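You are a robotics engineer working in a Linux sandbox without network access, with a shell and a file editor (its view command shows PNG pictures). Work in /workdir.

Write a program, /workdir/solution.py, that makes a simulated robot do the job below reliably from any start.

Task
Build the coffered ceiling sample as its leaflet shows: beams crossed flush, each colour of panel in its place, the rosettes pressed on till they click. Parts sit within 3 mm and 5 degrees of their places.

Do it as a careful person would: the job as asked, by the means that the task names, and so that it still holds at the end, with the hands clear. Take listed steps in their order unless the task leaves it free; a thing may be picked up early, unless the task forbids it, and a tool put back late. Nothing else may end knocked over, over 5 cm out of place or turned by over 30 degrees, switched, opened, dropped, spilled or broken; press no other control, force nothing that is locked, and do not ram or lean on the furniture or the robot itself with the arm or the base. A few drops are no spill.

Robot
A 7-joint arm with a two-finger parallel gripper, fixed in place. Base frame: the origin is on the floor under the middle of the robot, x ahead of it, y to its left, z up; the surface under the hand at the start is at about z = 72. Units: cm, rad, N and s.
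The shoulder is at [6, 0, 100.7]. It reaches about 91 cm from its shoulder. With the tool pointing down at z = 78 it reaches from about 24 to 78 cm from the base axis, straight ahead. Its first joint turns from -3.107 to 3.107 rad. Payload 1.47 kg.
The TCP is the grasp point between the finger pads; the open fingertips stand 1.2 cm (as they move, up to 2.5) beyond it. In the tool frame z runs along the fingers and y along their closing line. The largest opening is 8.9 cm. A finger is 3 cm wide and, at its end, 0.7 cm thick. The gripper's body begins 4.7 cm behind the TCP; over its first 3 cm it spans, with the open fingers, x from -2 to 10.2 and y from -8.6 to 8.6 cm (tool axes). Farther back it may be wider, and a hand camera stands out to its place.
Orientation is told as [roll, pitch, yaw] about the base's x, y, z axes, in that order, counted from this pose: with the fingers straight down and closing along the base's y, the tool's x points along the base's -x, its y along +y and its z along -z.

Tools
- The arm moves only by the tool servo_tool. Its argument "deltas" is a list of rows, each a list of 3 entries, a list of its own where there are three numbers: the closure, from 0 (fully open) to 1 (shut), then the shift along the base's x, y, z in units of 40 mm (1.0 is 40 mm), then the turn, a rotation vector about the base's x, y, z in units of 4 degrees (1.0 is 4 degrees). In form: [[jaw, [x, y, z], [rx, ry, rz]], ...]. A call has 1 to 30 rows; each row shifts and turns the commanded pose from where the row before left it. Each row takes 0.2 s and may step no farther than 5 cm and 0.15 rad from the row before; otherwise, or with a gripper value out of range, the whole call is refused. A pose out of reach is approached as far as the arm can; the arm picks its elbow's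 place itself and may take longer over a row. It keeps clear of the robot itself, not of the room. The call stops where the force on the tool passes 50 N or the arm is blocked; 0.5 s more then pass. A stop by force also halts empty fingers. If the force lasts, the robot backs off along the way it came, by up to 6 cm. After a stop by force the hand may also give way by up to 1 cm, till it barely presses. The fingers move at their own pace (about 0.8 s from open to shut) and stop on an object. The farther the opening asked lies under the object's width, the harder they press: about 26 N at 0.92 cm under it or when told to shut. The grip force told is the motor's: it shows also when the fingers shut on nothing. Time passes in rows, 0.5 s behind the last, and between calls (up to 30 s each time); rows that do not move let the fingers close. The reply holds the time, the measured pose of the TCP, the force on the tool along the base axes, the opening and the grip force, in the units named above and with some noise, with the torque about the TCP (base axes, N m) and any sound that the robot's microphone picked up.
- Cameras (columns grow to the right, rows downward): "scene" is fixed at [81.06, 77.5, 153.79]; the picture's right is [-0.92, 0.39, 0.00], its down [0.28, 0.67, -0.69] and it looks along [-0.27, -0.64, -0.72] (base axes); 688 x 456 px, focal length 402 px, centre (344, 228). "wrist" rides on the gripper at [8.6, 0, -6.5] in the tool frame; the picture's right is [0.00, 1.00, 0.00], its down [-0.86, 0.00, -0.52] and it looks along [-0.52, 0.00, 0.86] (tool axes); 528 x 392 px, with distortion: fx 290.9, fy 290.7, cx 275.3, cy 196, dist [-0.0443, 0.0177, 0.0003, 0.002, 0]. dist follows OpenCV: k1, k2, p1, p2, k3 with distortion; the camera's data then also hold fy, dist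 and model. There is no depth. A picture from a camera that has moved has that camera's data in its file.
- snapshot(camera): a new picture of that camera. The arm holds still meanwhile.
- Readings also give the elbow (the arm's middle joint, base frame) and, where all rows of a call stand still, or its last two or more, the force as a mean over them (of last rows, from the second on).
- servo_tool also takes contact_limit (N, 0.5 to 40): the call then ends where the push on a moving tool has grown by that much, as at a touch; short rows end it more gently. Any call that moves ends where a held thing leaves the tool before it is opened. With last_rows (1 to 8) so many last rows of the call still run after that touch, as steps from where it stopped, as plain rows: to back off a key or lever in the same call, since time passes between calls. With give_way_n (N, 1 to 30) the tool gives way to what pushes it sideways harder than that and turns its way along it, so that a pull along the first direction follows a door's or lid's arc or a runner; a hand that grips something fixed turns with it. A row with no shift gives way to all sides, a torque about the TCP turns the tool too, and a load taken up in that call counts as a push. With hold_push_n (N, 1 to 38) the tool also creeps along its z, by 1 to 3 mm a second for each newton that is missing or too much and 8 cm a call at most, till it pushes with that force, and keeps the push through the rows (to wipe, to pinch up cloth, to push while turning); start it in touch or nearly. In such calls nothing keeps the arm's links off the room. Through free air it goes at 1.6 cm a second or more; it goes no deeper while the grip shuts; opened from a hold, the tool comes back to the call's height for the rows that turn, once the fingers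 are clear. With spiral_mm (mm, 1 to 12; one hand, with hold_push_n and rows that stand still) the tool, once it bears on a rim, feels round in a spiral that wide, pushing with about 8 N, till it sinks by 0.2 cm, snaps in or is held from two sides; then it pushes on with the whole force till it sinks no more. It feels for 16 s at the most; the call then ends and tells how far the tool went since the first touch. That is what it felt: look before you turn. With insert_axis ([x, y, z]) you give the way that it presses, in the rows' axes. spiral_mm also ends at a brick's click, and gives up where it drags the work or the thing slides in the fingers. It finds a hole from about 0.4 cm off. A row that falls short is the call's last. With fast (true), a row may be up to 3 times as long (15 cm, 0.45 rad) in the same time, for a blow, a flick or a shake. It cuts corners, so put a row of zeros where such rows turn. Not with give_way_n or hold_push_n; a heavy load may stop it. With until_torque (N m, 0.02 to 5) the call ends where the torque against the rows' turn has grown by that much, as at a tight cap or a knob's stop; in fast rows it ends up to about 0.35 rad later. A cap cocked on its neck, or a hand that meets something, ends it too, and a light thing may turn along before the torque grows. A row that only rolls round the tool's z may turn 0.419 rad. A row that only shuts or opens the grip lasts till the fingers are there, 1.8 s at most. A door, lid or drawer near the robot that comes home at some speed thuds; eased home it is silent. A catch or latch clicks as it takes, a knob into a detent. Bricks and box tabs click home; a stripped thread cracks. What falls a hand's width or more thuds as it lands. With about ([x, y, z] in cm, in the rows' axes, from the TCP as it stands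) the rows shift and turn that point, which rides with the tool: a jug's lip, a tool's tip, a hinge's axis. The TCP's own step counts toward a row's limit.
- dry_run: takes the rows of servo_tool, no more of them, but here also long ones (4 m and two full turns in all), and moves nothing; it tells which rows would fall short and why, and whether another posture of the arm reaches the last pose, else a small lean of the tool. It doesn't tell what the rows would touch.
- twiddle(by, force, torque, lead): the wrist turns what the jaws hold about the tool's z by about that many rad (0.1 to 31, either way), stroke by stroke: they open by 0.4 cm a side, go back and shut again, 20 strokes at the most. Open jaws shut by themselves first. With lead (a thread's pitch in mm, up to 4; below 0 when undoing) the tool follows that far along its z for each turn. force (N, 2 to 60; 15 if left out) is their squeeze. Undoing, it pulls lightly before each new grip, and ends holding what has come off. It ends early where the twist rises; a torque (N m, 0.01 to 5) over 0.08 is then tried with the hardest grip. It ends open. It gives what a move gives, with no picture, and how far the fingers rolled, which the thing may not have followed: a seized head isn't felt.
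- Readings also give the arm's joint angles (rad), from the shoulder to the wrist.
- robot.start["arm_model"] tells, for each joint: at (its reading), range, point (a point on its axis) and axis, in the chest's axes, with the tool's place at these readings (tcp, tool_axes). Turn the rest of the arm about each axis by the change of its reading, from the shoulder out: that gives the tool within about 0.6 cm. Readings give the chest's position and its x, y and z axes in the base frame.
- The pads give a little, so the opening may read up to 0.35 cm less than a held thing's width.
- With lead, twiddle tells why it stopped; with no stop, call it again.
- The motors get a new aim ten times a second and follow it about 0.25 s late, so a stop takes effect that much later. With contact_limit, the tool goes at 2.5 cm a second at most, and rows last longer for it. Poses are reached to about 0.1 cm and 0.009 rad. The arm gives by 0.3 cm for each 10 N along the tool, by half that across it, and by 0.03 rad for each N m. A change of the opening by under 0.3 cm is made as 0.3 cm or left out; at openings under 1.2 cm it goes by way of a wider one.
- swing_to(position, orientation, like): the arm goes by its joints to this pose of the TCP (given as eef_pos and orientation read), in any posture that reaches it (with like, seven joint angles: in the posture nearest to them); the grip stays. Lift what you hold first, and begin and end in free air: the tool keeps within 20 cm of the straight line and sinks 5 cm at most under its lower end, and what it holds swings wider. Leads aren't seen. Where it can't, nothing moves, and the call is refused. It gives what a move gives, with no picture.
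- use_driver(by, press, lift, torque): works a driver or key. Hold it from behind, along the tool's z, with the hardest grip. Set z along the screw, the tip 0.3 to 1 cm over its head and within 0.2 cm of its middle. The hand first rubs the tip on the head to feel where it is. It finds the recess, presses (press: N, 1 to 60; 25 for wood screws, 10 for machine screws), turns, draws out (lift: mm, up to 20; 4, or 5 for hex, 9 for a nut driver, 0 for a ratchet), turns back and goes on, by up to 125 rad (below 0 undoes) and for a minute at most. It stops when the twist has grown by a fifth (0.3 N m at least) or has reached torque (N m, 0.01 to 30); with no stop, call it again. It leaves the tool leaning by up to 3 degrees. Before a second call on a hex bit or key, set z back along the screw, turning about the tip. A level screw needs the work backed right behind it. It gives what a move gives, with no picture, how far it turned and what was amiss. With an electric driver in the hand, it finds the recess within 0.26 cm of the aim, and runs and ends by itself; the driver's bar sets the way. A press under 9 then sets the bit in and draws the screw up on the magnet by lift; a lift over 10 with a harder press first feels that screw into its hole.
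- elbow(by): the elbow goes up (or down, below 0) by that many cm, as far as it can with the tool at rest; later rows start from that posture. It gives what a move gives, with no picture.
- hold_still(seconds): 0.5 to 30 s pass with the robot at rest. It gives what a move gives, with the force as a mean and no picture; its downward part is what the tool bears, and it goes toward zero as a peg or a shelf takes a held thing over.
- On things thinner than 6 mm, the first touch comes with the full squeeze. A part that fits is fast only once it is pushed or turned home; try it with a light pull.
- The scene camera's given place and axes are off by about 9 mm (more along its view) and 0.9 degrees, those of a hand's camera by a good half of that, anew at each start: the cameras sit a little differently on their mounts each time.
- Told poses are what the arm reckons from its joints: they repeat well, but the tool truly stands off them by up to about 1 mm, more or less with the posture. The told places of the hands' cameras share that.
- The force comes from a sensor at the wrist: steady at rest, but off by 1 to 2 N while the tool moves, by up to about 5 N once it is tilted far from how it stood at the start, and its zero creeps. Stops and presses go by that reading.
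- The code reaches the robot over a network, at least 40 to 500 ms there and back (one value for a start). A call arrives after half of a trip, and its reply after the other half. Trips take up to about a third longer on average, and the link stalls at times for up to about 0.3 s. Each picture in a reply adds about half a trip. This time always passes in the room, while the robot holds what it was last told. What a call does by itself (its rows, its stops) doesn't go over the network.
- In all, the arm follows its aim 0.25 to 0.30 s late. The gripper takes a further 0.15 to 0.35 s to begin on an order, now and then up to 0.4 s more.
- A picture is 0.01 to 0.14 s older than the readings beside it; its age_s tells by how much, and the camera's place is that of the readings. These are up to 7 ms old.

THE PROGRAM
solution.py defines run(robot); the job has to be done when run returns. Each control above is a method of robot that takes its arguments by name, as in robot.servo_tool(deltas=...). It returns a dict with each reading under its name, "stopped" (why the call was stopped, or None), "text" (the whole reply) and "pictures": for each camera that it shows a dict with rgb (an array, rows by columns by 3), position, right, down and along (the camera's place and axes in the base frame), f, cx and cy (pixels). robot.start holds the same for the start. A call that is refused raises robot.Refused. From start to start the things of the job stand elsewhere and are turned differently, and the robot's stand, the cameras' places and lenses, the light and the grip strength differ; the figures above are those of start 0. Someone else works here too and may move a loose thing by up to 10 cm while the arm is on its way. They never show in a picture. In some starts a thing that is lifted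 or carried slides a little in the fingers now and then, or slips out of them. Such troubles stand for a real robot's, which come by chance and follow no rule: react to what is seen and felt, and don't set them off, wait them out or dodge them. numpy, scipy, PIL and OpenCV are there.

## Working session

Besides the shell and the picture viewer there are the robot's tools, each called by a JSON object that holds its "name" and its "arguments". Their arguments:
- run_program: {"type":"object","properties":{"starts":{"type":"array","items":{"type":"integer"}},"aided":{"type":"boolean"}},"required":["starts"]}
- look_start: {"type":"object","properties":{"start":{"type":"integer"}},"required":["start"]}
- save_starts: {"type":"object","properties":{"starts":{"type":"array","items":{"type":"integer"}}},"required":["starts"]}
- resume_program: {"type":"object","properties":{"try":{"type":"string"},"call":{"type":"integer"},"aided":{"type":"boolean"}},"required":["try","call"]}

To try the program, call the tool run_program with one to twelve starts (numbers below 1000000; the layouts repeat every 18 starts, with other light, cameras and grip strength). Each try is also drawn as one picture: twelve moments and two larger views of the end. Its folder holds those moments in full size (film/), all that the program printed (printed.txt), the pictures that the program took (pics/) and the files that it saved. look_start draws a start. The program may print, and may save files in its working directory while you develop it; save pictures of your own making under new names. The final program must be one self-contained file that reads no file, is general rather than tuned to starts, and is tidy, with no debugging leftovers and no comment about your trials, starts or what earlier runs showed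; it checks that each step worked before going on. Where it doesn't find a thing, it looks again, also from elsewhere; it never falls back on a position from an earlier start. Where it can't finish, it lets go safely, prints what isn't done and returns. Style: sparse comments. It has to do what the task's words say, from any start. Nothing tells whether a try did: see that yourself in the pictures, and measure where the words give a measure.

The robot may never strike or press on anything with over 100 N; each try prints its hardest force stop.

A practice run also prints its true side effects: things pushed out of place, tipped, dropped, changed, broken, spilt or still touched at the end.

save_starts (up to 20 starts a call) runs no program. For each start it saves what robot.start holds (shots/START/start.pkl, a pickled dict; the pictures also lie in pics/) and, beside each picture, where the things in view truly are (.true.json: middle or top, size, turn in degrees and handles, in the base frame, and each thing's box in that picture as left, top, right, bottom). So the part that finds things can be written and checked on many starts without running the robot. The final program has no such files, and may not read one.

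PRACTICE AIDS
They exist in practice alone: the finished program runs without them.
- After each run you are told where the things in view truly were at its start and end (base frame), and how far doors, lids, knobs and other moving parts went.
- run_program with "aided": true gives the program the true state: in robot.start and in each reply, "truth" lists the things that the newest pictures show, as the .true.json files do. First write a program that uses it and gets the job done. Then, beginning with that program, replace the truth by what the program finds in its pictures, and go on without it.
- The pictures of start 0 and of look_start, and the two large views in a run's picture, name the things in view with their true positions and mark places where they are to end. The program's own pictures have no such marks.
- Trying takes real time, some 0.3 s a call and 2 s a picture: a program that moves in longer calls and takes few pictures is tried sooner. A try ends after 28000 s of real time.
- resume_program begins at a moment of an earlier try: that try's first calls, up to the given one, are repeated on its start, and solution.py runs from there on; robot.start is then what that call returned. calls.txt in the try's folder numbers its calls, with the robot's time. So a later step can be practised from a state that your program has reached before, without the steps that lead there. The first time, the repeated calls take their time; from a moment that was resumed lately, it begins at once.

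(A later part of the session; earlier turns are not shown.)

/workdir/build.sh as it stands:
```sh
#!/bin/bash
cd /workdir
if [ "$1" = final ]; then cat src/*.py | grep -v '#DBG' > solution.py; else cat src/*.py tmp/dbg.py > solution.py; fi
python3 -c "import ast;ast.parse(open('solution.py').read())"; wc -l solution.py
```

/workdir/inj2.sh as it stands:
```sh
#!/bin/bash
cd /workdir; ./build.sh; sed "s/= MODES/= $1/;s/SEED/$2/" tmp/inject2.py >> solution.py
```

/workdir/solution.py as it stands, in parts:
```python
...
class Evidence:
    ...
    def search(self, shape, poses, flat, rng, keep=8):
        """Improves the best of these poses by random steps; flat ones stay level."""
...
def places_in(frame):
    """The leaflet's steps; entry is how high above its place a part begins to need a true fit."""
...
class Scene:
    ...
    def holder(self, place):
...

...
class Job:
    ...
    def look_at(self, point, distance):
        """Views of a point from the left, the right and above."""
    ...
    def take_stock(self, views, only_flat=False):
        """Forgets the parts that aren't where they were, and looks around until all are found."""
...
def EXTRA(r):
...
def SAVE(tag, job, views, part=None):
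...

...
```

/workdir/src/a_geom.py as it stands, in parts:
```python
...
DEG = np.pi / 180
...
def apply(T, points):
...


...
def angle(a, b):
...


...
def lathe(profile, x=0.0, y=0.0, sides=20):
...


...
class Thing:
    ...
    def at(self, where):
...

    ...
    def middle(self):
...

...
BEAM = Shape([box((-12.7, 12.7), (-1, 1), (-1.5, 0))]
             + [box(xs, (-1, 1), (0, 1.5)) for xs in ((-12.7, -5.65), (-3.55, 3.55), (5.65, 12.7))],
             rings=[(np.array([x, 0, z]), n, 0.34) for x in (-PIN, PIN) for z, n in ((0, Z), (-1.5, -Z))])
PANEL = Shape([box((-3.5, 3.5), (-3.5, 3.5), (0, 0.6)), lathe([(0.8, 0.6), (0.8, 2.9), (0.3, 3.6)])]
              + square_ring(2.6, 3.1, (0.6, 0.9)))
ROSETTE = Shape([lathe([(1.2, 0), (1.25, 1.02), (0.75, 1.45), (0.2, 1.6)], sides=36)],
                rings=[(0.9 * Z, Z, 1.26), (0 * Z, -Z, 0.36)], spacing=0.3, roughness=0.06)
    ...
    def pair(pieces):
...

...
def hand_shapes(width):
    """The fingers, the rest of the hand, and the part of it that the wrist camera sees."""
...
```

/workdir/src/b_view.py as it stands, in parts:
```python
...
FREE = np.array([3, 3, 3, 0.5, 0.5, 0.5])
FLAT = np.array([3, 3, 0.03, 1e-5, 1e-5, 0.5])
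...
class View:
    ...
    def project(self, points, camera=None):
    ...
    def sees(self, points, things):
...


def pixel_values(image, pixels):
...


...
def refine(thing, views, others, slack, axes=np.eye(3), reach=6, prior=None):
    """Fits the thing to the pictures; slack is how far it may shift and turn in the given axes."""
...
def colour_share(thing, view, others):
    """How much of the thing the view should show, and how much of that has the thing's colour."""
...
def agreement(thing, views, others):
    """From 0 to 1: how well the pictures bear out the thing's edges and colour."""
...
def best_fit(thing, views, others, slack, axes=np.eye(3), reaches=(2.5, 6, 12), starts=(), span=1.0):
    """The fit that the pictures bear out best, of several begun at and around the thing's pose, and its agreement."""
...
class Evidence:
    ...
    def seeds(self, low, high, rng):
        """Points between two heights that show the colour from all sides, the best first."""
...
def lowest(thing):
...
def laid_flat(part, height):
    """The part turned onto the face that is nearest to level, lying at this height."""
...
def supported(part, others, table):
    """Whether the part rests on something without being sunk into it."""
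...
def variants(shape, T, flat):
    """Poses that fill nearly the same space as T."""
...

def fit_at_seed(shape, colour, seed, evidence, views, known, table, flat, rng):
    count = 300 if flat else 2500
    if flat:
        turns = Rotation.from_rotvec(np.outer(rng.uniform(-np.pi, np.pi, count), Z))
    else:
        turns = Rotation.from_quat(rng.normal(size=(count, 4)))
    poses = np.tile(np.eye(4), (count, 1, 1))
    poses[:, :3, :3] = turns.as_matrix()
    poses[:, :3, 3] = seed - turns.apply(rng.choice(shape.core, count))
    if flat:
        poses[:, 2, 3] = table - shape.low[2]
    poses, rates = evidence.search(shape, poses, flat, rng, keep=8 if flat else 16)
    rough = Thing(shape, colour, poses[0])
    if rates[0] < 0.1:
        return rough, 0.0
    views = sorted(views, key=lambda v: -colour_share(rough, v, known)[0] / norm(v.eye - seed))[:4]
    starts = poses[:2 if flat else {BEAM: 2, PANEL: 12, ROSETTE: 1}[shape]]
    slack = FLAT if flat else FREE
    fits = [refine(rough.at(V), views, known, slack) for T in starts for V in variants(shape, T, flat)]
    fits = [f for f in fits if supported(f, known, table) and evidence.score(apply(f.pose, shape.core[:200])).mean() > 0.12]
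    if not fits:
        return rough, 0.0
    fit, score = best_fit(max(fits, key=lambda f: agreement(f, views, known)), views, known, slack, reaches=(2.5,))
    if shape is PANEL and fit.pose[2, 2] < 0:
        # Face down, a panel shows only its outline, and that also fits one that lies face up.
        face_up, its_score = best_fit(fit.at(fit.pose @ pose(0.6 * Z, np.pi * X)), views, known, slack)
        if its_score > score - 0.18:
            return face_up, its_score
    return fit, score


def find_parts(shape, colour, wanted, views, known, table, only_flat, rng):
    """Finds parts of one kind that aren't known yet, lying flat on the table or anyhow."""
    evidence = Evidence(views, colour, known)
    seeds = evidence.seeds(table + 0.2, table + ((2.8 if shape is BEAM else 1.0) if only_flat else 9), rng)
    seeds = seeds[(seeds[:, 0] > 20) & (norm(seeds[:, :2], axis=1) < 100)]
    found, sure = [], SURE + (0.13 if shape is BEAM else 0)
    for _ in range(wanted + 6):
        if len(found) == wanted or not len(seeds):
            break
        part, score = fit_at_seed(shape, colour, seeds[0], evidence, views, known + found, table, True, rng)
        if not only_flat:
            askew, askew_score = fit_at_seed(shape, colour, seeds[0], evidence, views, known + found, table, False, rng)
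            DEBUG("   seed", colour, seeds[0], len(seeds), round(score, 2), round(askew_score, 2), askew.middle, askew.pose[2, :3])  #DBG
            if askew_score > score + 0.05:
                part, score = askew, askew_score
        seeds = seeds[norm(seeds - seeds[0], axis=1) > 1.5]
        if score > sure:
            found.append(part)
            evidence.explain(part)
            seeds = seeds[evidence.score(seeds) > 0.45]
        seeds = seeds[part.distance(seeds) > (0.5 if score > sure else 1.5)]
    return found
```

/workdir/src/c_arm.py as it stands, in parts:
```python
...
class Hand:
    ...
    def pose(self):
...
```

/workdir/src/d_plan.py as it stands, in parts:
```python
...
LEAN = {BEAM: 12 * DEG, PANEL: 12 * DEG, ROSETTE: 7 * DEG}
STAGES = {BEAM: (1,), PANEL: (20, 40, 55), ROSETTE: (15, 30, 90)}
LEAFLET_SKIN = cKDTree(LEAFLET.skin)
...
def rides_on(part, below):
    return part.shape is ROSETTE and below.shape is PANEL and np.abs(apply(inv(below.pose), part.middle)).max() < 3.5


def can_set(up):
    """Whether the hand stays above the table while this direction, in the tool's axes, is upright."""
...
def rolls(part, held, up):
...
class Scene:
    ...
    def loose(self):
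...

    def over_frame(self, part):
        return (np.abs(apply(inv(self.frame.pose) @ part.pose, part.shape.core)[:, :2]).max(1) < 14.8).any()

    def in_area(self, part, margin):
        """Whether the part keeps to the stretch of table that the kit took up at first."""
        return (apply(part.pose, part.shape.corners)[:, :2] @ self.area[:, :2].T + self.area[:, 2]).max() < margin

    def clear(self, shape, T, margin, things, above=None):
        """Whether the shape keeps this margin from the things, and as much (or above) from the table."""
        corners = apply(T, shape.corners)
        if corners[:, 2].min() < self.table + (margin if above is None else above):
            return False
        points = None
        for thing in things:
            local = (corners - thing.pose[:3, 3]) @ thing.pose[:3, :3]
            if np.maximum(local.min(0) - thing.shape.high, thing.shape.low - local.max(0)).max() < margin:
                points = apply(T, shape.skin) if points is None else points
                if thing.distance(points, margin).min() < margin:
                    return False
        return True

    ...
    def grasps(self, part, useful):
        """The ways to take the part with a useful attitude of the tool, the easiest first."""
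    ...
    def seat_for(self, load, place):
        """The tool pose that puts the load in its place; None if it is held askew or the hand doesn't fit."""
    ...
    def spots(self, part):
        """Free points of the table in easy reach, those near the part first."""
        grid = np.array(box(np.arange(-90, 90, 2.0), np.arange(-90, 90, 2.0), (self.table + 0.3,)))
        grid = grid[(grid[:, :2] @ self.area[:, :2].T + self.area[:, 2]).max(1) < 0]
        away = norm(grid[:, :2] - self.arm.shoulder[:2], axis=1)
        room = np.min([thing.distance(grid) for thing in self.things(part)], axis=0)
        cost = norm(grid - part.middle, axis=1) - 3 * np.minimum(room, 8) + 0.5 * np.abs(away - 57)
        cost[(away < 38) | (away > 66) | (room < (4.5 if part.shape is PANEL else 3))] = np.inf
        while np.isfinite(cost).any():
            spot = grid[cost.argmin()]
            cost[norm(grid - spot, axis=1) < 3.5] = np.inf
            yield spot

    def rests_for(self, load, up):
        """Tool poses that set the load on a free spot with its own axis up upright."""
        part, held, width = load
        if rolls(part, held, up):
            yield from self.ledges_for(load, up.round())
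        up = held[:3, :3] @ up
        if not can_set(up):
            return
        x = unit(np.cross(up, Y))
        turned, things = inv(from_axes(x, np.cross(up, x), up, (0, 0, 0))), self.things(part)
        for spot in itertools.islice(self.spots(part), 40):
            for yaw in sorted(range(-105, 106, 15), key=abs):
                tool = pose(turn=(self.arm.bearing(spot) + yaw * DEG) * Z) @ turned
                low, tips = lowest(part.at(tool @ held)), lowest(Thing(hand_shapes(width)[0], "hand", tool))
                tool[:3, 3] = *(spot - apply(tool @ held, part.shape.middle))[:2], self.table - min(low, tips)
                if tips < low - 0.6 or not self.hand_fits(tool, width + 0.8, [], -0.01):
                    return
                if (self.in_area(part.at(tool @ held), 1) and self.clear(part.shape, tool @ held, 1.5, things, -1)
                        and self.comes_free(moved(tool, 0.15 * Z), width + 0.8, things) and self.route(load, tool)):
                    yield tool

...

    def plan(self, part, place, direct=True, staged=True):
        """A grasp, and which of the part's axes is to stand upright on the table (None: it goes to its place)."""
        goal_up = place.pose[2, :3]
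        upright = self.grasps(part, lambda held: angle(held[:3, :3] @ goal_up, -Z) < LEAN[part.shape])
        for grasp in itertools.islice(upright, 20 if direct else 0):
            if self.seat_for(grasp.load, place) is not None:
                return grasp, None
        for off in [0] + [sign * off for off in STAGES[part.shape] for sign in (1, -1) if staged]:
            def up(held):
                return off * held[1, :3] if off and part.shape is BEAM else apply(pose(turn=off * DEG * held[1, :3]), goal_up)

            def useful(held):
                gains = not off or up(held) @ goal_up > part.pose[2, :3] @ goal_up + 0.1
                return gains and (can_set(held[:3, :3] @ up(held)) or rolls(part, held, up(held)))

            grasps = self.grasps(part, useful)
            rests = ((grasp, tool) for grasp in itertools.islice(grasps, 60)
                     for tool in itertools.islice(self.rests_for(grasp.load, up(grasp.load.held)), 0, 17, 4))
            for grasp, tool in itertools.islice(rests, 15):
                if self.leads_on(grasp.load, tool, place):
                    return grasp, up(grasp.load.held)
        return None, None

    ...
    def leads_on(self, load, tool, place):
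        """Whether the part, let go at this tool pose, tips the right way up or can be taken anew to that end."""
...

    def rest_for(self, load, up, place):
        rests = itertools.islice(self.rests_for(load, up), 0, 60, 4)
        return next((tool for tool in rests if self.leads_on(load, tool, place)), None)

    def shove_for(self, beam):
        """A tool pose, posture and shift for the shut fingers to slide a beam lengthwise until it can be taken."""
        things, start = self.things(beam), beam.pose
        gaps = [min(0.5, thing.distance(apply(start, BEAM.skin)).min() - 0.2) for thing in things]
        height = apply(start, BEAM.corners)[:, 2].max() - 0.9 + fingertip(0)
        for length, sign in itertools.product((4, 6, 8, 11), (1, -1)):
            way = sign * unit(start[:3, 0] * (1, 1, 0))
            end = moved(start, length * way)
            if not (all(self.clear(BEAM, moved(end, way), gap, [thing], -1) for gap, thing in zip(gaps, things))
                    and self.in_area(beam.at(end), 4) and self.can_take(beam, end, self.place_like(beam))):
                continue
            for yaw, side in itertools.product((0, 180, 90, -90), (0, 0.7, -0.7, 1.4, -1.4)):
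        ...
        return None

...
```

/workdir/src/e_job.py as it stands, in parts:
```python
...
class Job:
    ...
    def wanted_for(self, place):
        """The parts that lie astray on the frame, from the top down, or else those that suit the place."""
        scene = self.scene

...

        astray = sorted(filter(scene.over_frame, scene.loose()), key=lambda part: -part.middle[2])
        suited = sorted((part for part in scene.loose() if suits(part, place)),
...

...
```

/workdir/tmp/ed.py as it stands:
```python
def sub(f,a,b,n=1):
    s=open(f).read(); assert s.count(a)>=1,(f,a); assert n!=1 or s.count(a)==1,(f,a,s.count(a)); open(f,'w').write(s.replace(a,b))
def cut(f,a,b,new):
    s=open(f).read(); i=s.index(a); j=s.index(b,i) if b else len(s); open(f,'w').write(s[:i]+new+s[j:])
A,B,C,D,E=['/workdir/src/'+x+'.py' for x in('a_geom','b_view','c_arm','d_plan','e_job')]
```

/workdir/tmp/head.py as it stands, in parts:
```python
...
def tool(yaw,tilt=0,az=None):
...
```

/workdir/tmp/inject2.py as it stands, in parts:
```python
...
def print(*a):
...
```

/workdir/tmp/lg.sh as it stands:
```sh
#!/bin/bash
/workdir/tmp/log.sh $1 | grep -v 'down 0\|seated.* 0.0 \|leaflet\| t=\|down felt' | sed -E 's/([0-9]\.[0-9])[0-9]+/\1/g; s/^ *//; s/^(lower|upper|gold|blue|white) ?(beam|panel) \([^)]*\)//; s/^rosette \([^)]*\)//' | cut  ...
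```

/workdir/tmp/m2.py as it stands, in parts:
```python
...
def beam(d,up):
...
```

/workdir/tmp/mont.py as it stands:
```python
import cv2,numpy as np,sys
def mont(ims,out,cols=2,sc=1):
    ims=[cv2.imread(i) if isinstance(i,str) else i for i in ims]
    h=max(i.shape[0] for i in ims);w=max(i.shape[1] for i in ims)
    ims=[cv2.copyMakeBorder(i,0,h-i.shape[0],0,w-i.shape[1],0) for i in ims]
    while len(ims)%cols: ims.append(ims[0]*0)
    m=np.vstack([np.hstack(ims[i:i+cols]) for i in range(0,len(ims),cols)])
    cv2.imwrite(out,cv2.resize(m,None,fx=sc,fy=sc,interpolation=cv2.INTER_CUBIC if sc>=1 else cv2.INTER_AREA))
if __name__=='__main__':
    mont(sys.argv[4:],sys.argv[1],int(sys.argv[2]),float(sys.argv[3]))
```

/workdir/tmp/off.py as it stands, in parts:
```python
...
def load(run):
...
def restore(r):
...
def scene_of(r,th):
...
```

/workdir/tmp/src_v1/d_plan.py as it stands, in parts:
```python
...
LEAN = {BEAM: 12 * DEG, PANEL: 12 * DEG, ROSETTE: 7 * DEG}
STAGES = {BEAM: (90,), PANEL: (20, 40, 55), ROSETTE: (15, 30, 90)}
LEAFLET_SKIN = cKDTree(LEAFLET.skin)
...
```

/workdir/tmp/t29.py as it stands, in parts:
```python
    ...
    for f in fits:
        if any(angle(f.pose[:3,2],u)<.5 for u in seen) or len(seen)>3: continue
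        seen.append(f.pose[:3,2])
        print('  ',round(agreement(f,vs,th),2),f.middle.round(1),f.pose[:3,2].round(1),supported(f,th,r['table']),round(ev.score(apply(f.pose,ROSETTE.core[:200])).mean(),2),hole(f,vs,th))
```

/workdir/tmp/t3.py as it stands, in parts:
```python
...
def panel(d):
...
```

```bash
cd /workdir/tmp && cat > e36.py <<'EOF'
from ed import *
sub(B,'''def fit_at_seed(shape,''','''def shows_bore(part, views, others):
    """Whether the pictures show a dark hole in a plain face where this rosette has its underside."""
    points = apply(part.pose, [(0, 0, 0)] + lathe([(0.8, 0)], sides=12))
    shades = [pixel_values(view.image, view.project(points))[:, :2].mean(1) for view in views
              if angle(points[0] - view.eye, part.pose[:3, 2]) < 60 * DEG and view.sees(points, others).all()]
    return bool(shades) and np.median([shade[1:].min() / shade[0] for shade in shades]) > 1.12


def fit_at_seed(shape,''')
cut(B,"    rough = Thing(shape, colour, poses[0])","    if shape is PANEL and fit.pose[2, 2] < 0:",'''    rough = Thing(shape, colour, poses[0])
    least = -0.1 if shape is ROSETTE and not flat else 0.1
    if rates[0] < least:
        return rough, 0.0
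    views = sorted(views, key=lambda v: -colour_share(rough, v, known)[0] / norm(v.eye - seed))[:4]
    starts = poses[:2 if flat else {BEAM: 2, PANEL: 12, ROSETTE: 1}[shape]]
    slack = FLAT if flat else FREE
    fits = [refine(rough.at(V), views, known, slack) for T in starts for V in variants(shape, T, flat)]
    fits = [f for f in fits if supported(f, known, table) and evidence.score(apply(f.pose, shape.core[:200])).mean() > least]
    if not fits:
        return rough, 0.0
    upturned = [f for f in fits if shape is ROSETTE and shows_bore(f, views, known)]
    best = max(upturned or fits, key=lambda f: agreement(f, views, known))
    fit, score = best_fit(best, views, known, slack, reaches=(2.5,))
    if upturned:
        return fit, score + 0.2
''')
sub(B,"(seeds[:, 0] > 20) & (norm(seeds[:, :2], axis=1) < 100)]","(seeds[:, 0] > 20) & (norm(seeds - known[0].middle, axis=1) < 65)]")
sub(B,'''lying flat on the table or anyhow."""''','''lying flat on the table or anyhow, around the first known thing."""''')
sub(E,"filter(scene.over_frame, scene.loose())","filter(scene.astray, scene.loose())")
sub(E,'''"""The parts that lie astray on the frame, from the top down''','''"""The parts that lie astray, from the top down''')
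cut(D,"    def over_frame(self, part):","    def in_area(",'''    def astray(self, part):
        """Whether a loose part lies on the frame or on a panel."""
        spread = np.abs(apply(inv(self.frame.pose) @ part.pose, part.shape.core)[:, :2]).max(1)
        return spread.min() < 14.8 or any(rides_on(part, other) for other in self.parts)

''')
sub(D,"np.abs(apply(inv(below.pose), part.middle)).max() < 3.5","np.abs(apply(inv(below.pose), part.middle)).max() < 4")
EOF
python3 e36.py; cd ..; ./inj2.sh "{}" None; grep -n ' 8[34][0-9]\.' runs/031_start4/calls.txt | head -20 | tr '\n' ';'; echo; grep -n ' 7[89][0-9]\.\| 80[0-9]\.' runs/031_start16/calls.txt | head -30 | tr '\n' ';'
```

```text
1639 solution.py
494:494 831.8 s servo_tool;495:495 831.9 s snapshot;496:496 833.7 s swing_to;497:497 835.2 s servo_tool;498:498 835.3 s snapshot;499:499 836.7 s servo_tool;500:500 839.1 s servo_tool;501:501 840.9 s servo_tool;502:502 842.5 s servo_tool;503:503 844.0 s servo_tool;504:504 846.9 s servo_tool;505:505 848.3 s servo_tool;506:506 849.5 s servo_tool;
437:437 780.3 s servo_tool;438:438 781.8 s servo_tool;439:439 783.9 s servo_tool;440:440 784.0 s snapshot;441:441 786.3 s swing_to;442:442 787.9 s servo_tool;443:443 788.0 s snapshot;444:444 789.5 s servo_tool;445:445 792.0 s servo_tool;446:446 793.9 s servo_tool;447:447 795.6 s servo_tool;448:448 796.9 s servo_tool;449:449 800.2 s servo_tool;450:450 801.3 s servo_tool;451:451 803.0 s servo_tool;452:452 804.3 s servo_tool;453:453 806.0 s servo_tool;454:454 807.1 s servo_tool;455:455 809.2 s servo_tool;
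```

```bash
cd /workdir && cat > tmp/restate.py <<'EOF'
import sys,pickle,glob
run,t=sys.argv[1],float(sys.argv[2])
r=[r for r in pickle.load(open(f'/workdir/runs/{run}/saved.pkl','rb')) if r['tag']=='stock' and r['time']>t][0]
look=sys.argv[3]
open('/workdir/solution.py','a').write(f'''
def _survey(self):
    sc = self.scene; self.mount = np.array({r['mount'].tolist()}); self.cast = np.array({r['cast'].tolist()})
    th = [Thing(globals()[k], c, np.array(T)) for k, c, T in {[(k,c,T.tolist()) for k,c,T in r['things'] if T[1,3]<70]}]
    sc.fixtures, sc.parts, sc.frame, sc.leaflet, sc.table = th[:3], th[3:], th[0], th[2], {float(r['table'])}
    sc.places = places_in(sc.frame.pose); sc.area = np.array({r['area'].tolist()})
    sc.pressed = {{p.name for p in sc.places if p.shape is ROSETTE and sc.holder(p)}}
    self.take_stock(sum((self.look_at(np.array(p), 32) for p in {look}), []))
Job.survey = _survey
''')
EOF
sed -n '507,513p' runs/031_start4/calls.txt | tr '\n' ';'; python3 tmp/restate.py 031_start4 850 "[(60,38,74),(56,-3,74)]"
```

```text
507 851.2 s servo_tool;508 852.3 s servo_tool;509 854.3 s servo_tool;510 857.4 s swing_to;511 859.4 s servo_tool;512 859.5 s snapshot;513 861.8 s swing_to;
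```

{"name": "resume_program", "arguments": {"try": "031_start4", "call": 513, "aided": true}}

```text
start 4: the program ran to its end; ended at 1448 s after 291 calls; force stops 0; side effects: none; picture: runs/032_start4/film.png
truly, at the start (base frame, cm): 
truly, at the end (base frame, cm): ceiling beam middle [62.6, 5.0, 75.5], turned -90.0 degrees; ceiling beam middle [53.4, 5.0, 75.5], turned -90.0 degrees; ceiling beam middle [58.0, 0.4, 75.5], turned 180.0 degrees; ceiling beam middle [58.0, 9.6, 75.5], turned -180.0 degrees; coffer panel middle [58.1, 5.1, 75.8], turned 90.0 degrees; coffer panel middle [67.3, -4.1, 75.8], turned 90.0 degrees; coffer panel middle [58.0, -4.2, 75.8], turned 90.0 degrees; coffer panel middle [48.8, 14.2, 75.8], turned 90.0 degrees; coffer panel middle [58.1, 14.3, 75.8], turned 90.0 degrees; coffer panel middle [48.8, 5.1, 75.8], turned 90.0 degrees; coffer panel middle [67.2, 14.2, 75.8], turned 90.0 degrees; coffer panel middle [67.3, 5.0, 75.8], turned 90.0 degrees; coffer panel middle [48.9, -4.1, 75.8], turned 90.0 degrees; rosette middle [64.4, 37.9, 72.8], turned -96.0 degrees; rosette middle [62.6, 0.4, 77.8], turned 64.0 degrees; rosette middle [53.4, 0.4, 77.8], turned 84.0 degrees
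Giving up, as the rosette (+5, +5) keeps failing. Not done:
```

```bash
cd /workdir && tmp/lg.sh $(ls runs | tail -1) 60
```

```text
== 032_start4
seed gold [63.8 37.4 73.1] 446 0.6 1.0 [64.4 37.9 72.7] [-0.0 0.0 -1. ]
seed gold [55.5 -5.0 76.2] 86 0.0 0.4 [55.7 -5.2 75.5] [ 0.2 0.9 -0.1]
seed gold [ 56.9 -16.8 73.9] 198 0.0 0.5 [ 57.4 -17.2 73.6 ] [-0.5 0.8 -0.2 ]
seen 0.3 [ 0.1 0.0 -0.0] [-0. 0. -0.0] tilt 5
: the parts don't lie as they did
seed gold [ 57.1 -16.3 73.7] 81 0.0 0.5 [ 57.7 -17.0 73.8] [-0.0 -0.9 -0.0]
 from [ 60.0 -18.0 73.8] [ 0. -0. 1.] up [0. 0. 1.] 999.9
seed gold [ 56.4 -16.7 74.1] 231 0.0 0.7 [ 57.4 -17.0 73.7] [-0.0 0.9 0.0]
: the hand can't get at the part
seed gold [65.2 38.0 73.4 ] 941 0.8 1.1 [64.3 37.8 72.7] [-0.0 0.0 -0.9]
seed gold [64.8 37.6 73.6 ] 942 0.8 1.1 [64.4 37.8 72.7 ] [-0.0 0.0 -0.9]
seed gold [64.4 38.1 80.1] 997 0.9 1.1 [64.3 37.8 72.6] [-0.0 0.0 -0.9]
seed gold [64.2 37.9 76.3] 943 0.9 1.1 [64.4 37.8 72.5] [-0.0 0.0 -0.9]
seed gold [63.5 37.9 73.7] 912 0.8 1.1 [64.4 37.8 72.7] [-0.0 0.0 -0.9]
seed gold [64.6 37.0 73.0 ] 920 0.8 1.1 [64.3 37.8 72.7] [-0.0 0.0 -0.9]
seed gold [63.7 37.7 74.8] 861 0.8 1.1 [64.4 37.8 72.5] [-0.0 0.0 -0.9]
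seed gold [63.6 38.0 74.6 ] 976 0.8 1.1 [64.4 37.8 72.8] [-0.0 0.0 -0.9]
seed gold [64.4 37.2 74.4] 927 0.9 1.1 [64.4 37.8 72.7] [-0.0 0.0 -0.9]
seed gold [65.0 38.2 76.9] 941 0.8 1.1 [64.4 37.8 72.5] [-0.0 0.0 -0.9]
seed gold [64.3 37.7 77.6] 993 0.9 1.1 [64.4 37.8 72.6] [-0.0 0.0 -0.9]
seed gold [64.5 37.2 73.1] 1001 0.8 1.1 [64.4 37.8 72.7 ] [-0.0 0.0 -0.9]
Giving up, as the rosette (+5, +5) keeps failing. Not done: rosette (+5, +5)
```

```bash
cd /workdir/tmp && cat > t30.py <<'EOF'
from off import *
r=[r for r in load('032_start4') if r['tag']=='stuck'][1]
th=[Thing(globals()[k],c,T) for k,c,T in r['things']]; sc=scene_of(r,th); part=th[r['part']]; place=next(p for p in sc.places if not sc.holder(p))
print(part.pose, lowest(part))
goal_up=Z
for off in (90,-90):
    up=lambda held: apply(pose(turn=off * DEG * held[1, :3]), goal_up)
    useful=lambda held: up(held) @ goal_up > part.pose[2, :3] @ goal_up + 0.1 and can_set(held[:3, :3] @ up(held))
    t=time.time(); G=list(itertools.islice(sc.grasps(part,useful),60)); print(off,len(G),time.time()-t)
    for g in G[::6]:
        T=next(sc.rests_for(g.load,up(g.load.held)),None)
        print('  ',g.tool[:3,2].round(1),apply(g.load.held,.5*Z).round(1),None if T is None else (T[:3,3].round(0),sc.leads_on(g.load,T,place)))
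EOF
timeout 550 python3 t30.py
```

```text
[[ 0.775 -0.63  -0.054 64.438]
 [-0.632 -0.774 -0.041 37.883]
 [-0.016  0.066 -0.998 73.57 ]
 [ 0.     0.     0.     1.   ]] 71.95996474702083
90 51 2.547731876373291
   [-0.2  0.3 -0.9] [ 1.  -0.   1.8] None
   [ 0.   0.3 -1. ] [0. 0. 2.] None
   [ 0.   0.3 -0.9] [1.  0.  1.8] None
   [-0.1  0.5 -0.9] [ 1.  -0.   1.9] None
   [-0.1  0.6 -0.8] [ 1.  -0.   1.9] None
   [ 0.2  0.4 -0.9] [ 1.  -0.   1.8] None
   [ 0.2  0.5 -0.9] [1.  0.  1.8] None
   [ 0.6 -0.  -0.8] [1.  0.  1.8] None
   [ 0.6  0.2 -0.8] [1.  0.  1.8] None
-90 60 0.7727293968200684
   [ 0.2  0.1 -1. ] [-0.   0.   1.9] None
   [ 0.2  0.3 -0.9] [-1.  -0.   1.7] None
   [ 0.4  0.2 -0.9] [-1.   0.   1.7] None
   [ 0.4 -0.  -0.9] [-1.   0.   1.8] None
   [ 0.4 -0.1 -0.9] [-1.   0.   1.8] None
   [ 0.2 -0.3 -0.9] [-1.  -0.   1.8] None
   [ 0.6  0.2 -0.8] [-1.  -0.   1.8] None
   [ 0.3 -0.3 -0.9] [-1.  -0.   1.9] None
   [ 0.3  0.6 -0.8] [-1.   0.   1.8] None
   [ 0.1  0.6 -0.8] [-1.  -0.   1.8] None
```

```bash
cd /workdir/tmp && cat > e37.py <<'EOF'
from ed import *
sub(D,"STAGES = {BEAM: (1,),","STAGES = {BEAM: (90,),")
cut(D,"    def plan(self, part, place, direct=True, staged=True):","    def rest_for(self",'''    def plan(self, part, place, direct=True, most=90):
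        """A grasp, and which of the part's axes is to be upright as it is set down (None: it goes to its place).

        A part that can't be righted in one go is set down askew, by at most so many degrees.
        """
        goal_up = place.pose[2, :3]
        upright = self.grasps(part, lambda held: angle(held[:3, :3] @ goal_up, -Z) < LEAN[part.shape])
        for grasp in itertools.islice(upright, 20 if direct else 0):
            if self.seat_for(grasp.load, place) is not None:
                return grasp, None
        for off in [0] + [sign * off for off in STAGES[part.shape] for sign in (1, -1) if off <= most]:
            def up(held):
                return apply(pose(turn=off * DEG * (X if part.shape is BEAM else held[1, :3])), goal_up)

            def useful(held):
                gains = not off or up(held) @ goal_up > part.pose[2, :3] @ goal_up + 0.1
                return gains and (can_set(held[:3, :3] @ up(held)) or rolls(part, held, up(held)))

            rests = ((grasp, tool) for grasp in itertools.islice(self.grasps(part, useful), 150)
                     for tool in itertools.islice(self.rests_for(grasp.load, up(grasp.load.held)), 0, 17, 4))
            for grasp, tool in itertools.islice(rests, 15):
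                if self.leads_on(grasp.load, tool, place):
                    return grasp, up(grasp.load.held)
        return None, None

    def can_take(self, part, where, place, most=90):
        """Whether there would be a plan for the part if it lay there."""
        start, part.pose = part.pose, where
        grasp, _ = self.plan(part, place, most=most)
        part.pose = start
        return grasp is not None

    def leads_on(self, load, tool, place):
        """Whether the part, let go at this tool pose, tips the right way up or can be taken anew to that end."""
        part = load.part.at(tool @ load.held)
        return (part.shape is BEAM or part.pose[2, :3] @ place.pose[2, :3] > 0.3
                or self.can_take(load.part, laid_flat(part, self.table).pose, place, most=60))

''')
sub(D,'''                continue
            seats = [seat for seat in seats if not free or (seat[1:3] == (side, depth) and seat[3] < 1)]
''','''                seats = [seat for seat in seats if abs(seat[1]) < abs(side)]
            elif free:
                seats = [seat for seat in seats if seat[1:3] == (side, depth) and seat[3] < 1]
''')
sub(D,"if tips < low - 0.6 or","if tips < low - 0.7 or")
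EOF
python3 e37.py; cat > t31.py <<'EOF'
from off import *
r=[r for r in load('032_start4') if r['tag']=='stuck'][1]
th=[Thing(globals()[k],c,T) for k,c,T in r['things']]; sc=scene_of(r,th); part=th[r['part']]; place=next(p for p in sc.places if not sc.holder(p))
rng=np.random.default_rng(1)
for x,y,tip in [(64,38,180),(50,45,180),(75,45,180),(58,24,170),(47,30,160),(64,38,90),(50,45,90),(75,45,90),(58,24,90),(47,30,90),(70,50,90),(70,50,90)]:
    part.pose=pose((x,y,80),Z*rng.uniform(0,6.3))@pose(turn=tip*DEG*X); part.pose[2,3]+=sc.table-lowest(part)
    t=time.time(); g,up=sc.plan(part,place); t=round(time.time()-t)
    if g is None: print(x,y,tip,part.pose[:3,2].round(1),'NONE',t); continue
    T=sc.rest_for(g.load,up,place)
    print(x,y,tip,part.pose[:3,2].round(1),t,g.tool[:3,2].round(1),apply(g.load.held,.5*Z).round(1),up.round(1),T[:3,3].round(0),T[:3,2].round(1),round(lowest(part.at(T@g.load.held))-sc.table,2),flush=True)
EOF
timeout 550 python3 t31.py
```

```text
64 38 180 [-0.  0. -1.] 5 [-0.2  0.4 -0.9] [-0.   0.   2.1] [-0.5 -0.9  0. ] [ 59. -20.  74.] [ 0.5  0.8 -0.4] 0.33
50 45 180 [-0. -0. -1.] 4 [-0.4  0.1 -0.9] [-0.   0.   2.1] [ 1. -0. -0.] [47. 38. 74.] [-0.5  0.8 -0.4] 0.33
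75 45 180 [ 0. -0. -1.] 5 [ 0.3  0.5 -0.8] [-0.  -0.   2.4] [-1.   0.2  0. ] [60. 32. 75.] [ 0.6  0.6 -0.6] 0.09
58 24 170 [-0.1 -0.2 -1. ] 3 [-0.   0.3 -1. ] [-0.  -0.   2.3] [ 0.3  1.  -0. ] [57. 26. 74.] [ 0.4 -0.8 -0.4] 0.26
47 30 160 [ 0.3  0.1 -0.9] 6 [-0.1 -0.  -1. ] [ 0.  -0.   1.7] [ 0.  1. -0.] [47. 33. 74.] [-0.7  0.5 -0.4] 0.5
64 38 90 [0.5 0.9 0. ] 3 [ 0.2 -0.1 -1. ] [ 0. -0.  2.] [0.1 0.5 0.9] [61. 34. 75.] [-0.5  0.7 -0.5] 0.57
50 45 90 [-0.9 -0.5  0. ] 3 [ 0.1  0.3 -0.9] [0.  0.  2.4] [0.1 0.3 1. ] [51. 42. 75.] [-0.2  0.8 -0.5] 0.61
75 45 90 [0.5 0.8 0. ] NONE 5
58 24 90 [-0.3  0.9  0. ] 2 [ 0.4 -0.8 -0.4] [-1.  -0.   2.5] [0. 0. 1.] [58. 28. 75.] [-0.4  0.  -0.9] 0.6
47 30 90 [ 0.2 -1.   0. ] 2 [-0.   0.3 -1. ] [0.  0.  2.3] [0.  0.3 1. ] [57. 30. 75.] [ 0.4 -0.8 -0.5] 0.66
70 50 90 [-1. -0.  0.] 3 [ 0.3  0.3 -0.9] [0.  0.  2.6] [0.1 0.3 1. ] [58. 38. 75.] [-0.1  0.8 -0.6] 0.43
70 50 90 [-0.2  1.   0. ] 5 [ 0.5  0.1 -0.9] [ 0.  -0.   2.6] [0.3 0.4 0.9] [58. 34. 75.] [ 0.6 -0.6 -0.5] 0.27
```

```bash
cd /workdir/tmp && cat > e38.py <<'EOF'
from ed import *
sub(D,"gains = not off or up(held)","gains = not off or part.shape is ROSETTE or up(held)")
cut(D,"    def in_area(","    def clear(self",'''    def outside(self, points):
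        """How far each point lies outside the stretch of table that the kit took up at first."""
        return (points[:, :2] @ self.area[:, :2].T + self.area[:, 2]).max(1)

    def keeps_inside(self, tool, width):
        """Whether the hand stays high above the rest of the table, where other things may stand."""
        body = apply(tool, hand_shapes(width)[1].skin)
        return ((self.outside(body) < 4) | (body[:, 2] > self.table + 7)).all()

''')
sub(D,"        grid = grid[(grid[:, :2] @ self.area[:, :2].T + self.area[:, 2]).max(1) < 0]\n","        grid = grid[self.outside(grid) < 0]\n")
sub(D,'''                if (self.in_area(part.at(tool @ held), 1) and self.clear(part.shape, tool @ held, 1.5, things, -1)
''','''                if (self.outside(apply(tool @ held, part.shape.corners)).max() < 1 and self.keeps_inside(tool, width)
                        and self.clear(part.shape, tool @ held, 1.5, things, -1)
''')
sub(D,"                    and self.in_area(beam.at(end), 4) and self.can_take(","                    and self.outside(apply(end, BEAM.corners)).max() < 4\n                    and self.can_take(")
EOF
python3 e38.py; timeout 500 python3 t31.py | grep -c NONE; cd ..; ./inj2.sh "{'r':['','','tumble','tumble']}" None;  python3 tmp/restate.py 031_start4 850 "[(60,38,74),(56,-3,74)]"
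```

```text
0
1649 solution.py
```

{"name": "resume_program", "arguments": {"try": "031_start4", "call": 513, "aided": true}}

```text
start 4: the program ran to its end; ended at 1389 s after 306 calls; force stops 0; side effects: none; picture: runs/033_start4/film.png
truly, at the start (base frame, cm): 
truly, at the end (base frame, cm): ceiling beam middle [62.6, 5.1, 75.5], turned -90.0 degrees; ceiling beam middle [53.4, 5.0, 75.5], turned -90.0 degrees; ceiling beam middle [58.0, 0.4, 75.5], turned 180.0 degrees; ceiling beam middle [58.0, 9.6, 75.5], turned -180.0 degrees; coffer panel middle [58.1, 5.1, 75.8], turned 90.0 degrees; coffer panel middle [67.3, -4.1, 75.8], turned 90.0 degrees; coffer panel middle [58.1, -4.2, 75.8], turned 90.0 degrees; coffer panel middle [48.8, 14.2, 75.8], turned 90.0 degrees; coffer panel middle [58.1, 14.3, 75.8], turned 90.0 degrees; coffer panel middle [48.8, 5.1, 75.8], turned 90.0 degrees; coffer panel middle [67.2, 14.2, 75.8], turned 90.0 degrees; coffer panel middle [67.3, 5.0, 75.8], turned 90.0 degrees; coffer panel middle [48.9, -4.1, 75.8], turned 90.0 degrees; rosette middle [62.6, 9.6, 77.8], turned -107.0 degrees; rosette middle [62.6, 0.4, 77.8], turned -63.0 degrees; rosette middle [53.4, 0.4, 77.8], turned 84.0 degrees
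The ceiling sample is built.
```

```bash
cd /workdir && grep -v 'press\|grip\|heard: snap\|held\|down' runs/$(ls runs | tail -1)/log.txt | sed -E 's/([0-9]\.[0-9][0-9])[0-9]+/\1/g; s/ +/ /g' | cut -c1-110 | head -70
```

```text
 seed gold [63.68 37.47 72.68] 448 0.63 1.03 [64.45 37.91 72.77] [-0.01 0.00 -1. ]
 seed gold [55.51 -5.06 76.26] 97 0.0 0.41 [55.50 -5.43 75.56 ] [ 0.46 0.85 -0.22]
 seed gold [55.48 -5.14 75.80] 135 0.0 0.4 [55.69 -5.27 75.75] [-0.78 0.60 -0.09]
 seed gold [55.45 -5.20 76.12] 176 0.0 0.44 [55.77 -5.20 75.73 ] [ 0.91 0.41 -0.04]
rosette (+5, -5) from [58.08 -4.16 75.79] [0. 0. 1.] up [0. 0. 1.] 927.1
 seen 0.68 [ 0.08 -0.04 0.01 ] [-0. -0. 0.] tilt 0
 rests 0.76 [ 59.98 -18.05 73.79] [0. 0. 1.]
 seed gold [ 57.52 -17.40 75.57] 212 0.0 0.64 [ 57.48 -17.03 73.81] [-0.01 0.99 0.05]
blue panel (+0, -9) from [ 57.48 -17.03 73.81] [-0.01 0.99 0.05] up [0.12 0.48 0.86] 994.5
 seen 0.62 [ 0.03 -0.00 -0.00] [-0. 0. 0.03] tilt 21
 rests 0.06 [ 53.66 -30.14 72.79] [-0. 0. 1.]
 seated rosette (+5, +5) 0.0 [-0.08 0.41 0.00] [-0.00 -0.00 -0. ]
 seed gold [ 52.38 -29.27 72.47] 190 0.6 0.0 [ 52.36 -29.03 72.62] [-0.89 0.26 0.34]
blue panel (+0, -9) from [ 59.98 -18.05 73.79] [0. 0. 1.] up None 1042.8
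 seen 0.85 [ 0.02 0.06 -0.00] [-0. -0. 0.00] tilt 0
 seated blue panel (+0, -9) 0.76 [0.02 0.00 0.00] [ 0.00 -0.00 0.00]
rosette (+5, -5) from [ 52.80 -29.16 72.74] [0. 0. 1.] up None 1080.6
 seen 0.78 [ 0.03 -0.04 -0.00] [-0. -0. -0.16] tilt 0
 seated rosette (+5, -5) 0.74 [-0.01 0.01 0.00] [ 0.00 -0.00 -0.00]
rosette (-5, +5) from [44.74 48.26 72.79] [-0. 0. 1.] up None 1113.2
 seen 0.81 [-0.03 0.03 -0.01 ] [ 0. -0. 0.18] tilt 0
 seated rosette (-5, +5) 0.78 [-0.01 0.03 0.00] [ 0.00 -0.00 0.00]
rosette (+5, +5) from [64.45 37.91 72.77] [-0.01 0.00 -1. ] up [ 0.16 0.98 -0. ] 1149.7
 seen 0.81 [-0.08 -0.03 0.00] [-0. -0. 0.05] tilt 25
 rests 0.83 [49.92 39.76 73.23] [0. 1. 0.]
rosette (+5, +5) from [49.92 39.76 73.23] [0. 1. 0.] up [0.06 0.25 0.96] 1178.2
 seen 0.85 [-0.00 0.03 0.00] [0. 0. 0.03] tilt 21
 rests 0.83 [50.02 39.72 72.78] [0. 0. 1.]
rosette (+5, +5) from [50.02 39.72 72.78] [0. 0. 1.] up None 1205.8
 seen 0.75 [ 0.01 0.07 -0.01] [ 0. -0. -0.12] tilt 0
rosette (+5, +5): the fingers didn't get hold of the part
 seed gold [54.72 48.13 72.45] 239 0.7 0.69 [55.10 47.27 72.73] [0.09 0.09 0.99]
rosette (+5, +5) from [55.10 47.27 72.74] [0. 0. 1.] up None 1234.5
 seen 0.77 [0.00 0.03 0.00] [ 0. -0. 0.27] tilt 0
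 ! 1253.7 [52.08, 45.97, 82.99] 3.96 ['heard: thud']
 ! INJECT tumble [52.08 45.97 82.99]
rosette (+5, +5): the part slipped out of the fingers
 seed gold [52.75 43.36 75.14] 288 0.72 0.99 [52.81 43.22 72.73] [ 0.02 -0.04 -0.99]
rosette (+5, +5) from [52.81 43.22 72.73] [ 0.02 -0.04 -0.99] up [ 0.62 0.78 -0. ] 1271.1
 seen 0.81 [-0.01 -0.05 -0.00] [0. 0. 0.07] tilt 25
 rests 0.86 [46.11 37.93 73.22] [0. 1. 0.]
rosette (+5, +5) from [46.11 37.93 73.22] [0. 1. 0.] up [-0.12 0.48 0.86] 1310.9
 seen 0.91 [-0.03 0.02 0.00] [0. 0. 0.00] tilt 15
 rests 0.79 [48.13 37.35 72.78] [0. 0. 1.]
rosette (+5, +5) from [48.13 37.35 72.78] [0. 0. 1.] up None 1343.7
 seen 0.76 [ 0.03 0.06 -0.01] [ 0. -0. 0.06] tilt 0
 seated rosette (+5, +5) 0.73 [-0.00 0.00 -0. ] [ 0.00 -0.00 -0. ]
 seated gold panel (+0, +0) 0.62 [0.11 0.05 0.00] [-0. -0.00 0.00]
 seated blue panel (+0, +9) 0.68 [0.06 0.07 0.01 ] [-0.00 -0.00 0.00]
 seated blue panel (+9, +0) 0.7 [ 0.06 -0.03 0.00] [-0.00 -0.00 0.00]
 seated blue panel (-9, +0) 0.62 [-0.05 0.06 0.00] [ 0. -0.00 -0.00]
 seated blue panel (+0, -9) 0.69 [ 0.06 -0.03 0.01 ] [-0.00 -0.00 0.00]
 seated white panel (+9, +9) 0.82 [ 0.02 0.04 -0.00] [-0.00 -0.00 -0.00]
 seated white panel (-9, +9) 0.75 [ 0.05 0.03 -0.00] [-0.00 -0.01 0.00]
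 seated white panel (+9, -9) 0.76 [0.07 0.04 0.00] [-0.00 -0.00 0.00]
 seated white panel (-9, -9) 0.71 [ 0.15 0.1 -0.00] [ 0.00 -0.01 0.00]
The ceiling sample is built.
```

```bash
cd /workdir/tmp && cat > t32.py <<'EOF'
from off import *
def find_on(panel, views, known):
    views = sorted(views, key=lambda v: -colour_share(panel, v, known[:2])[0] / norm(v.eye - panel.middle))[:4]
    steps = np.arange(-2.4, 2.5, 0.3)
    guesses = [Thing(ROSETTE, "gold", panel.pose @ pose((x, y, z), turn * X))
               for x, y in itertools.product(steps, steps) if np.hypot(x, y) > 1.9 for z, turn in ((0.7, 0), (2.2, np.pi))]
    guesses.sort(key=lambda guess: -agreement(guess, views, known))
    return max((best_fit(guess, views, known, FREE / 5, reaches=(2.5,)) for guess in guesses[:12]), key=lambda pair: pair[1])
for run,t0,k in (('031_start0',1100,(0,1,2,8,12)),('031_start0',880,(0,)),('031_start4',690,(0,1)),('026_start0',1200,(0,)),('026_start4',850,(0,)),('026_start16',870,(0,)),('026_start17',1000,(0,))):
    R=[r for r in load(run) if r['tag']=='stock' and r['time']>t0]
    for i in k:
        vs,p,th=restore(R[i]); panel=next(t for t in th if t.shape is PANEL and t.colour=='gold'); t=time.time()
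        f,s=find_on(panel,vs,th); print(run,R[i]['time'],len(vs),round(s,2),f.middle.round(1),f.pose[:3,2].round(1),round(time.time()-t),flush=True)
EOF
timeout 550 python3 t32.py
```

```text
031_start0 1116.8 3 0.61 [56.1  6.2 75.4] [-0.1  0.   1. ] 6
031_start0 1140.2 8 0.61 [56.1  6.  75.6] [-0.   0.1  1. ] 8
031_start0 1164.7 11 0.63 [56.1  6.1 75.5] [-0.1  0.   1. ] 8
031_start0 1399.4 3 0.61 [56.2  6.6 75.5] [ 0.1  0.  -1. ] 6
031_start0 1510.1 3 0.59 [55.7  6.9 75.4] [-0.1 -0.1  1. ] 6
031_start0 897.1 3 0.56 [59.2  6.8 75.2] [0.  0.1 1. ] 6
031_start4 717.8 3 0.54 [56.4  2.8 75.2] [ 0.1 -0.1  1. ] 6
031_start4 739.5 8 0.53 [56.3  2.9 75. ] [ 0. -0.  1.] 8
026_start0 1234.0 3 0.58 [56.1  3.2 75.2] [0. 0. 1.] 6
026_start4 866.1 3 0.57 [56.8  7.  75.5] [ 0.1 -0.   1. ] 6
026_start16 893.2 3 0.62 [56.3  3.3 75.2] [-0.   0.1  1. ] 6
026_start17 1019.3 3 0.6 [56.3  3.3 75.2] [-0.1  0.1  1. ] 6
```

```bash
cd /workdir && cp -r src tmp/src_v2 && ./build.sh final && python3 - <<'EOF'
import ast,re
s=open('solution.py').read()
for i,l in enumerate(s.split('\n'),1):
    if len(l)>120: print('LONG',i,len(l),l.strip()[:130])
    if re.search('DEBUG|SAVE|EXTRA|pickle|truth',l): print('DBG',i,l)
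t=ast.parse(s)
names=set()
for n in ast.walk(t):
    if isinstance(n,(ast.FunctionDef,ast.ClassDef)): names.add(n.name)
    if isinstance(n,ast.alias): names.add(n.asname or n.name)
for n in t.body:
    if isinstance(n,ast.Assign):
        names|={x.id for x in ast.walk(n.targets[0]) if isinstance(x,ast.Name)}
print('unused',[n for n in names if len(re.findall(r'\b'+n+r'\b',s))<2])
for f in ast.walk(t):
    if isinstance(f,ast.FunctionDef):
        st={x.id for x in ast.walk(f) if isinstance(x,ast.Name) and isinstance(x.ctx,ast.Store)}|{a.arg for a in f.args.args}
        ld={x.id for x in ast.walk(f) if isinstance(x,ast.Name) and isinstance(x.ctx,ast.Load)}
        if st-ld-{'_','self'}: print(f.name,st-ld-{'_','self'})
print('\n\n\n\n' in s)
EOF
sed -n '/^# -* the job/,/def note_fixtures/p' solution.py
```

```text
1603 solution.py
LONG 425 130 self.maps.append((view, rays, np.where(depth.reshape(shown.shape), 2.5 * shown - 1.5, 0), depth.reshape(shown.shape)))
LONG 452 124 points.append(view.eye + picked * ((rng.uniform(low, high, len(picked)) - view.eye[2]) / picked[:, 2])[:, None])
LONG 582 125 fits = [f for f in fits if supported(f, known, table) and evidence.score(apply(f.pose, shape.core[:200])).mean() > least]
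LONG 599 121 """Finds parts of one kind that aren't known yet, lying flat on the table or anyhow, around the first known thing."""
LONG 892 124 place.name in self.pressed if other is part else other.distance(lifted).min() < -0.3 for place, other in seated)
LONG 904 122 return max((place for place in self.places if suits(part, place)), key=lambda p: p.pose[2, :3] @ part.pose[2, :3])
LONG 984 121 """Stations (pose, posture) for the empty hand: straight to the first, by the joints to the last, straight on."""
LONG 1153 122 and self.comes_free(tool, 0, self.things()) and all(self.comes_free(T, 0, things) for T in line)):
LONG 1181 124 FRAME_VIEWS = [((0, -6, 23), -85, 0), ((0, -3, 14), -45, 10), ((2, 0, 18), 0, 5), ((0, 3, 14), 45, 10), ((0, 6, 23), 85, 0)]
LONG 1273 124 scene.area = ConvexHull(np.vstack([apply(t.pose, t.shape.corners)[:, :2] for t in scene.parts + [frame]])).equations
LONG 1320 126 if part.shape is ROSETTE and norm(fit.middle - part.middle) < 0.25 and angle(fit.pose[:3, 2], part.pose[:3, 2]) < 0.2:
LONG 1549 123 if (self.travel(tool @ pose(-HOVER * Z), joints) and hand.follow([moved(tool, 1.5 * Z)], step=0.4, contact_limit=5)
unused ['__iter__', 'run']
True
# ---------------------------------------------------------------- the job

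SWEEPS = [(54, 28), (60, 0), (66, 36)]
FRAME_VIEWS = [((0, -6, 23), -85, 0), ((0, -3, 14), -45, 10), ((2, 0, 18), 0, 5), ((0, 3, 14), 45, 10), ((0, 6, 23), 85, 0)]
STEADY = np.array([0.15, 0.1, 0.015, 0.004, 0.004, 0.05])
SEATED = np.array([0.3, 0.3, 0.015, 0.01, 0.01, 0.05])
OFFSETS = [0 * X, 0.12 * X, -0.12 * X, 0.12 * Y, -0.12 * Y]
SLID = np.array([2, 0.1, 2, 0.01, 0.3, 0.05])


class Trouble(Exception):
    """Things aren't as believed, so it takes a new look."""


class Stuck(Exception):
    """There is no way on."""


class Job:
    def __init__(self, robot):
        self.robot, self.hand, self.arm = robot, Hand(robot), Arm(robot.start)
        self.scene = Scene(self.arm, TABLE)
        self.mount, self.cast = np.eye(4), np.zeros(2)
        self.rng = np.random.default_rng(0)
        self.concern = None

    # ---- getting about

    def travel(self, target, joints):
        """Takes the empty hand to this pose and posture, round whatever is in the way; False if it can't."""
        hand = self.hand

        def straight(T):
            return norm(between(hand.pose, T)[0]) < 1 or hand.follow([T])

        stations = self.scene.passage((hand.pose, hand.joints), (target, joints), hand.width)
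        if not stations and not any(way[0] for way in self.scene.exits(hand.pose, hand.joints, hand.width)):
            hand.shift(6 * Z + 2 * unit(self.arm.shoulder - hand.pose[:3, 3]), step=0.5, contact_limit=4)
            stations = self.scene.passage((hand.pose, hand.joints), (target, joints), hand.width)
        return (bool(stations) and straight(stations[0][0]) and all(hand.swing(*station) for station in stations[1:])
                and straight(target))

    def visit(self, target):
        """A view from this tool pose, in a list that is empty if the hand can't get there."""
        scene = self.scene
        joints = scene.reach(target)
        if joints is None or not (scene.hand_fits(target, OPEN, scene.things(), 2.0) and self.travel(target, joints)):
            return []
        self.hand.grip(OPEN)
        return [self.picture()]

    # ---- looking

    def picture(self):
        shot = self.robot.snapshot(camera="wrist")["pictures"]["wrist"]
        return View(shot, self.mount, self.cast, Thing(hand_shapes(self.hand.width)[2], "hand", self.hand.pose))

    def sweep(self, x, tilt):
        poses = [moved(facing(y / 3 * DEG, tilt * DEG), (x, y, TABLE + 32)) for y in (42, 22, 2, -18, -38)]
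        return [view for T in poses for view in self.visit(T)]

    def look_at(self, point, distance):
        """Views of a point from the left, the right and above."""
        views = []
        for options in ([(70, 0), (90, 10), (60, 20), (30, 40)], [(0, 5), (0, 20), (0, 35), (0, 55)],
                        [(-70, 0), (-90, 10), (-60, 20), (-30, 40)]):
            for away, (yaw, tilt) in itertools.product((distance, distance + 8), options):
                T = facing(self.arm.bearing(point) + yaw * DEG, tilt * DEG)
                seen = self.visit(moved(T, point - apply(T, CAMERA + away * GAZE)))
                if seen:
                    views += seen
                    break
        views = views or self.sweep(*SWEEPS[0])
        if not views:
            raise Trouble("the hand can't get to a viewpoint")
        return views

    def survey(self):
        scene, views = self.scene, []
        self.hand.shift(max(0, TABLE + 36 - self.hand.pose[2, 3]) * Z)
        self.hand.swing(HUBS[0], self.arm.posture(HUBS[0]))
        for sweep in SWEEPS:
            views += self.sweep(*sweep)
            if not self.cast.any():
                self.cast += np.median([tint_of(v.rgb[:200]) for v in views], axis=(0, 1, 2)) - TABLE_TINT
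            self.note_fixtures(scene.frame or find_fixture(FRAME, views, [], TABLE + FLOOR, self.rng), views)
            if scene.frame and scene.leaflet:
                break
        if not scene.frame:
            raise Stuck("the frame isn't to be seen")
        for offset, yaw, tilt in FRAME_VIEWS:
            views += self.visit(moved(facing(yaw * DEG, tilt * DEG), scene.frame.pose[:3, 3] + offset))
        self.mount, frame = calibrate(scene.frame, views)
        self.note_fixtures(frame, views)
        self.take_stock(views, only_flat=True)
        scene.area = ConvexHull(np.vstack([apply(t.pose, t.shape.corners)[:, :2] for t in scene.parts + [frame]])).equations

    def note_fixtures(self, frame, views):
```

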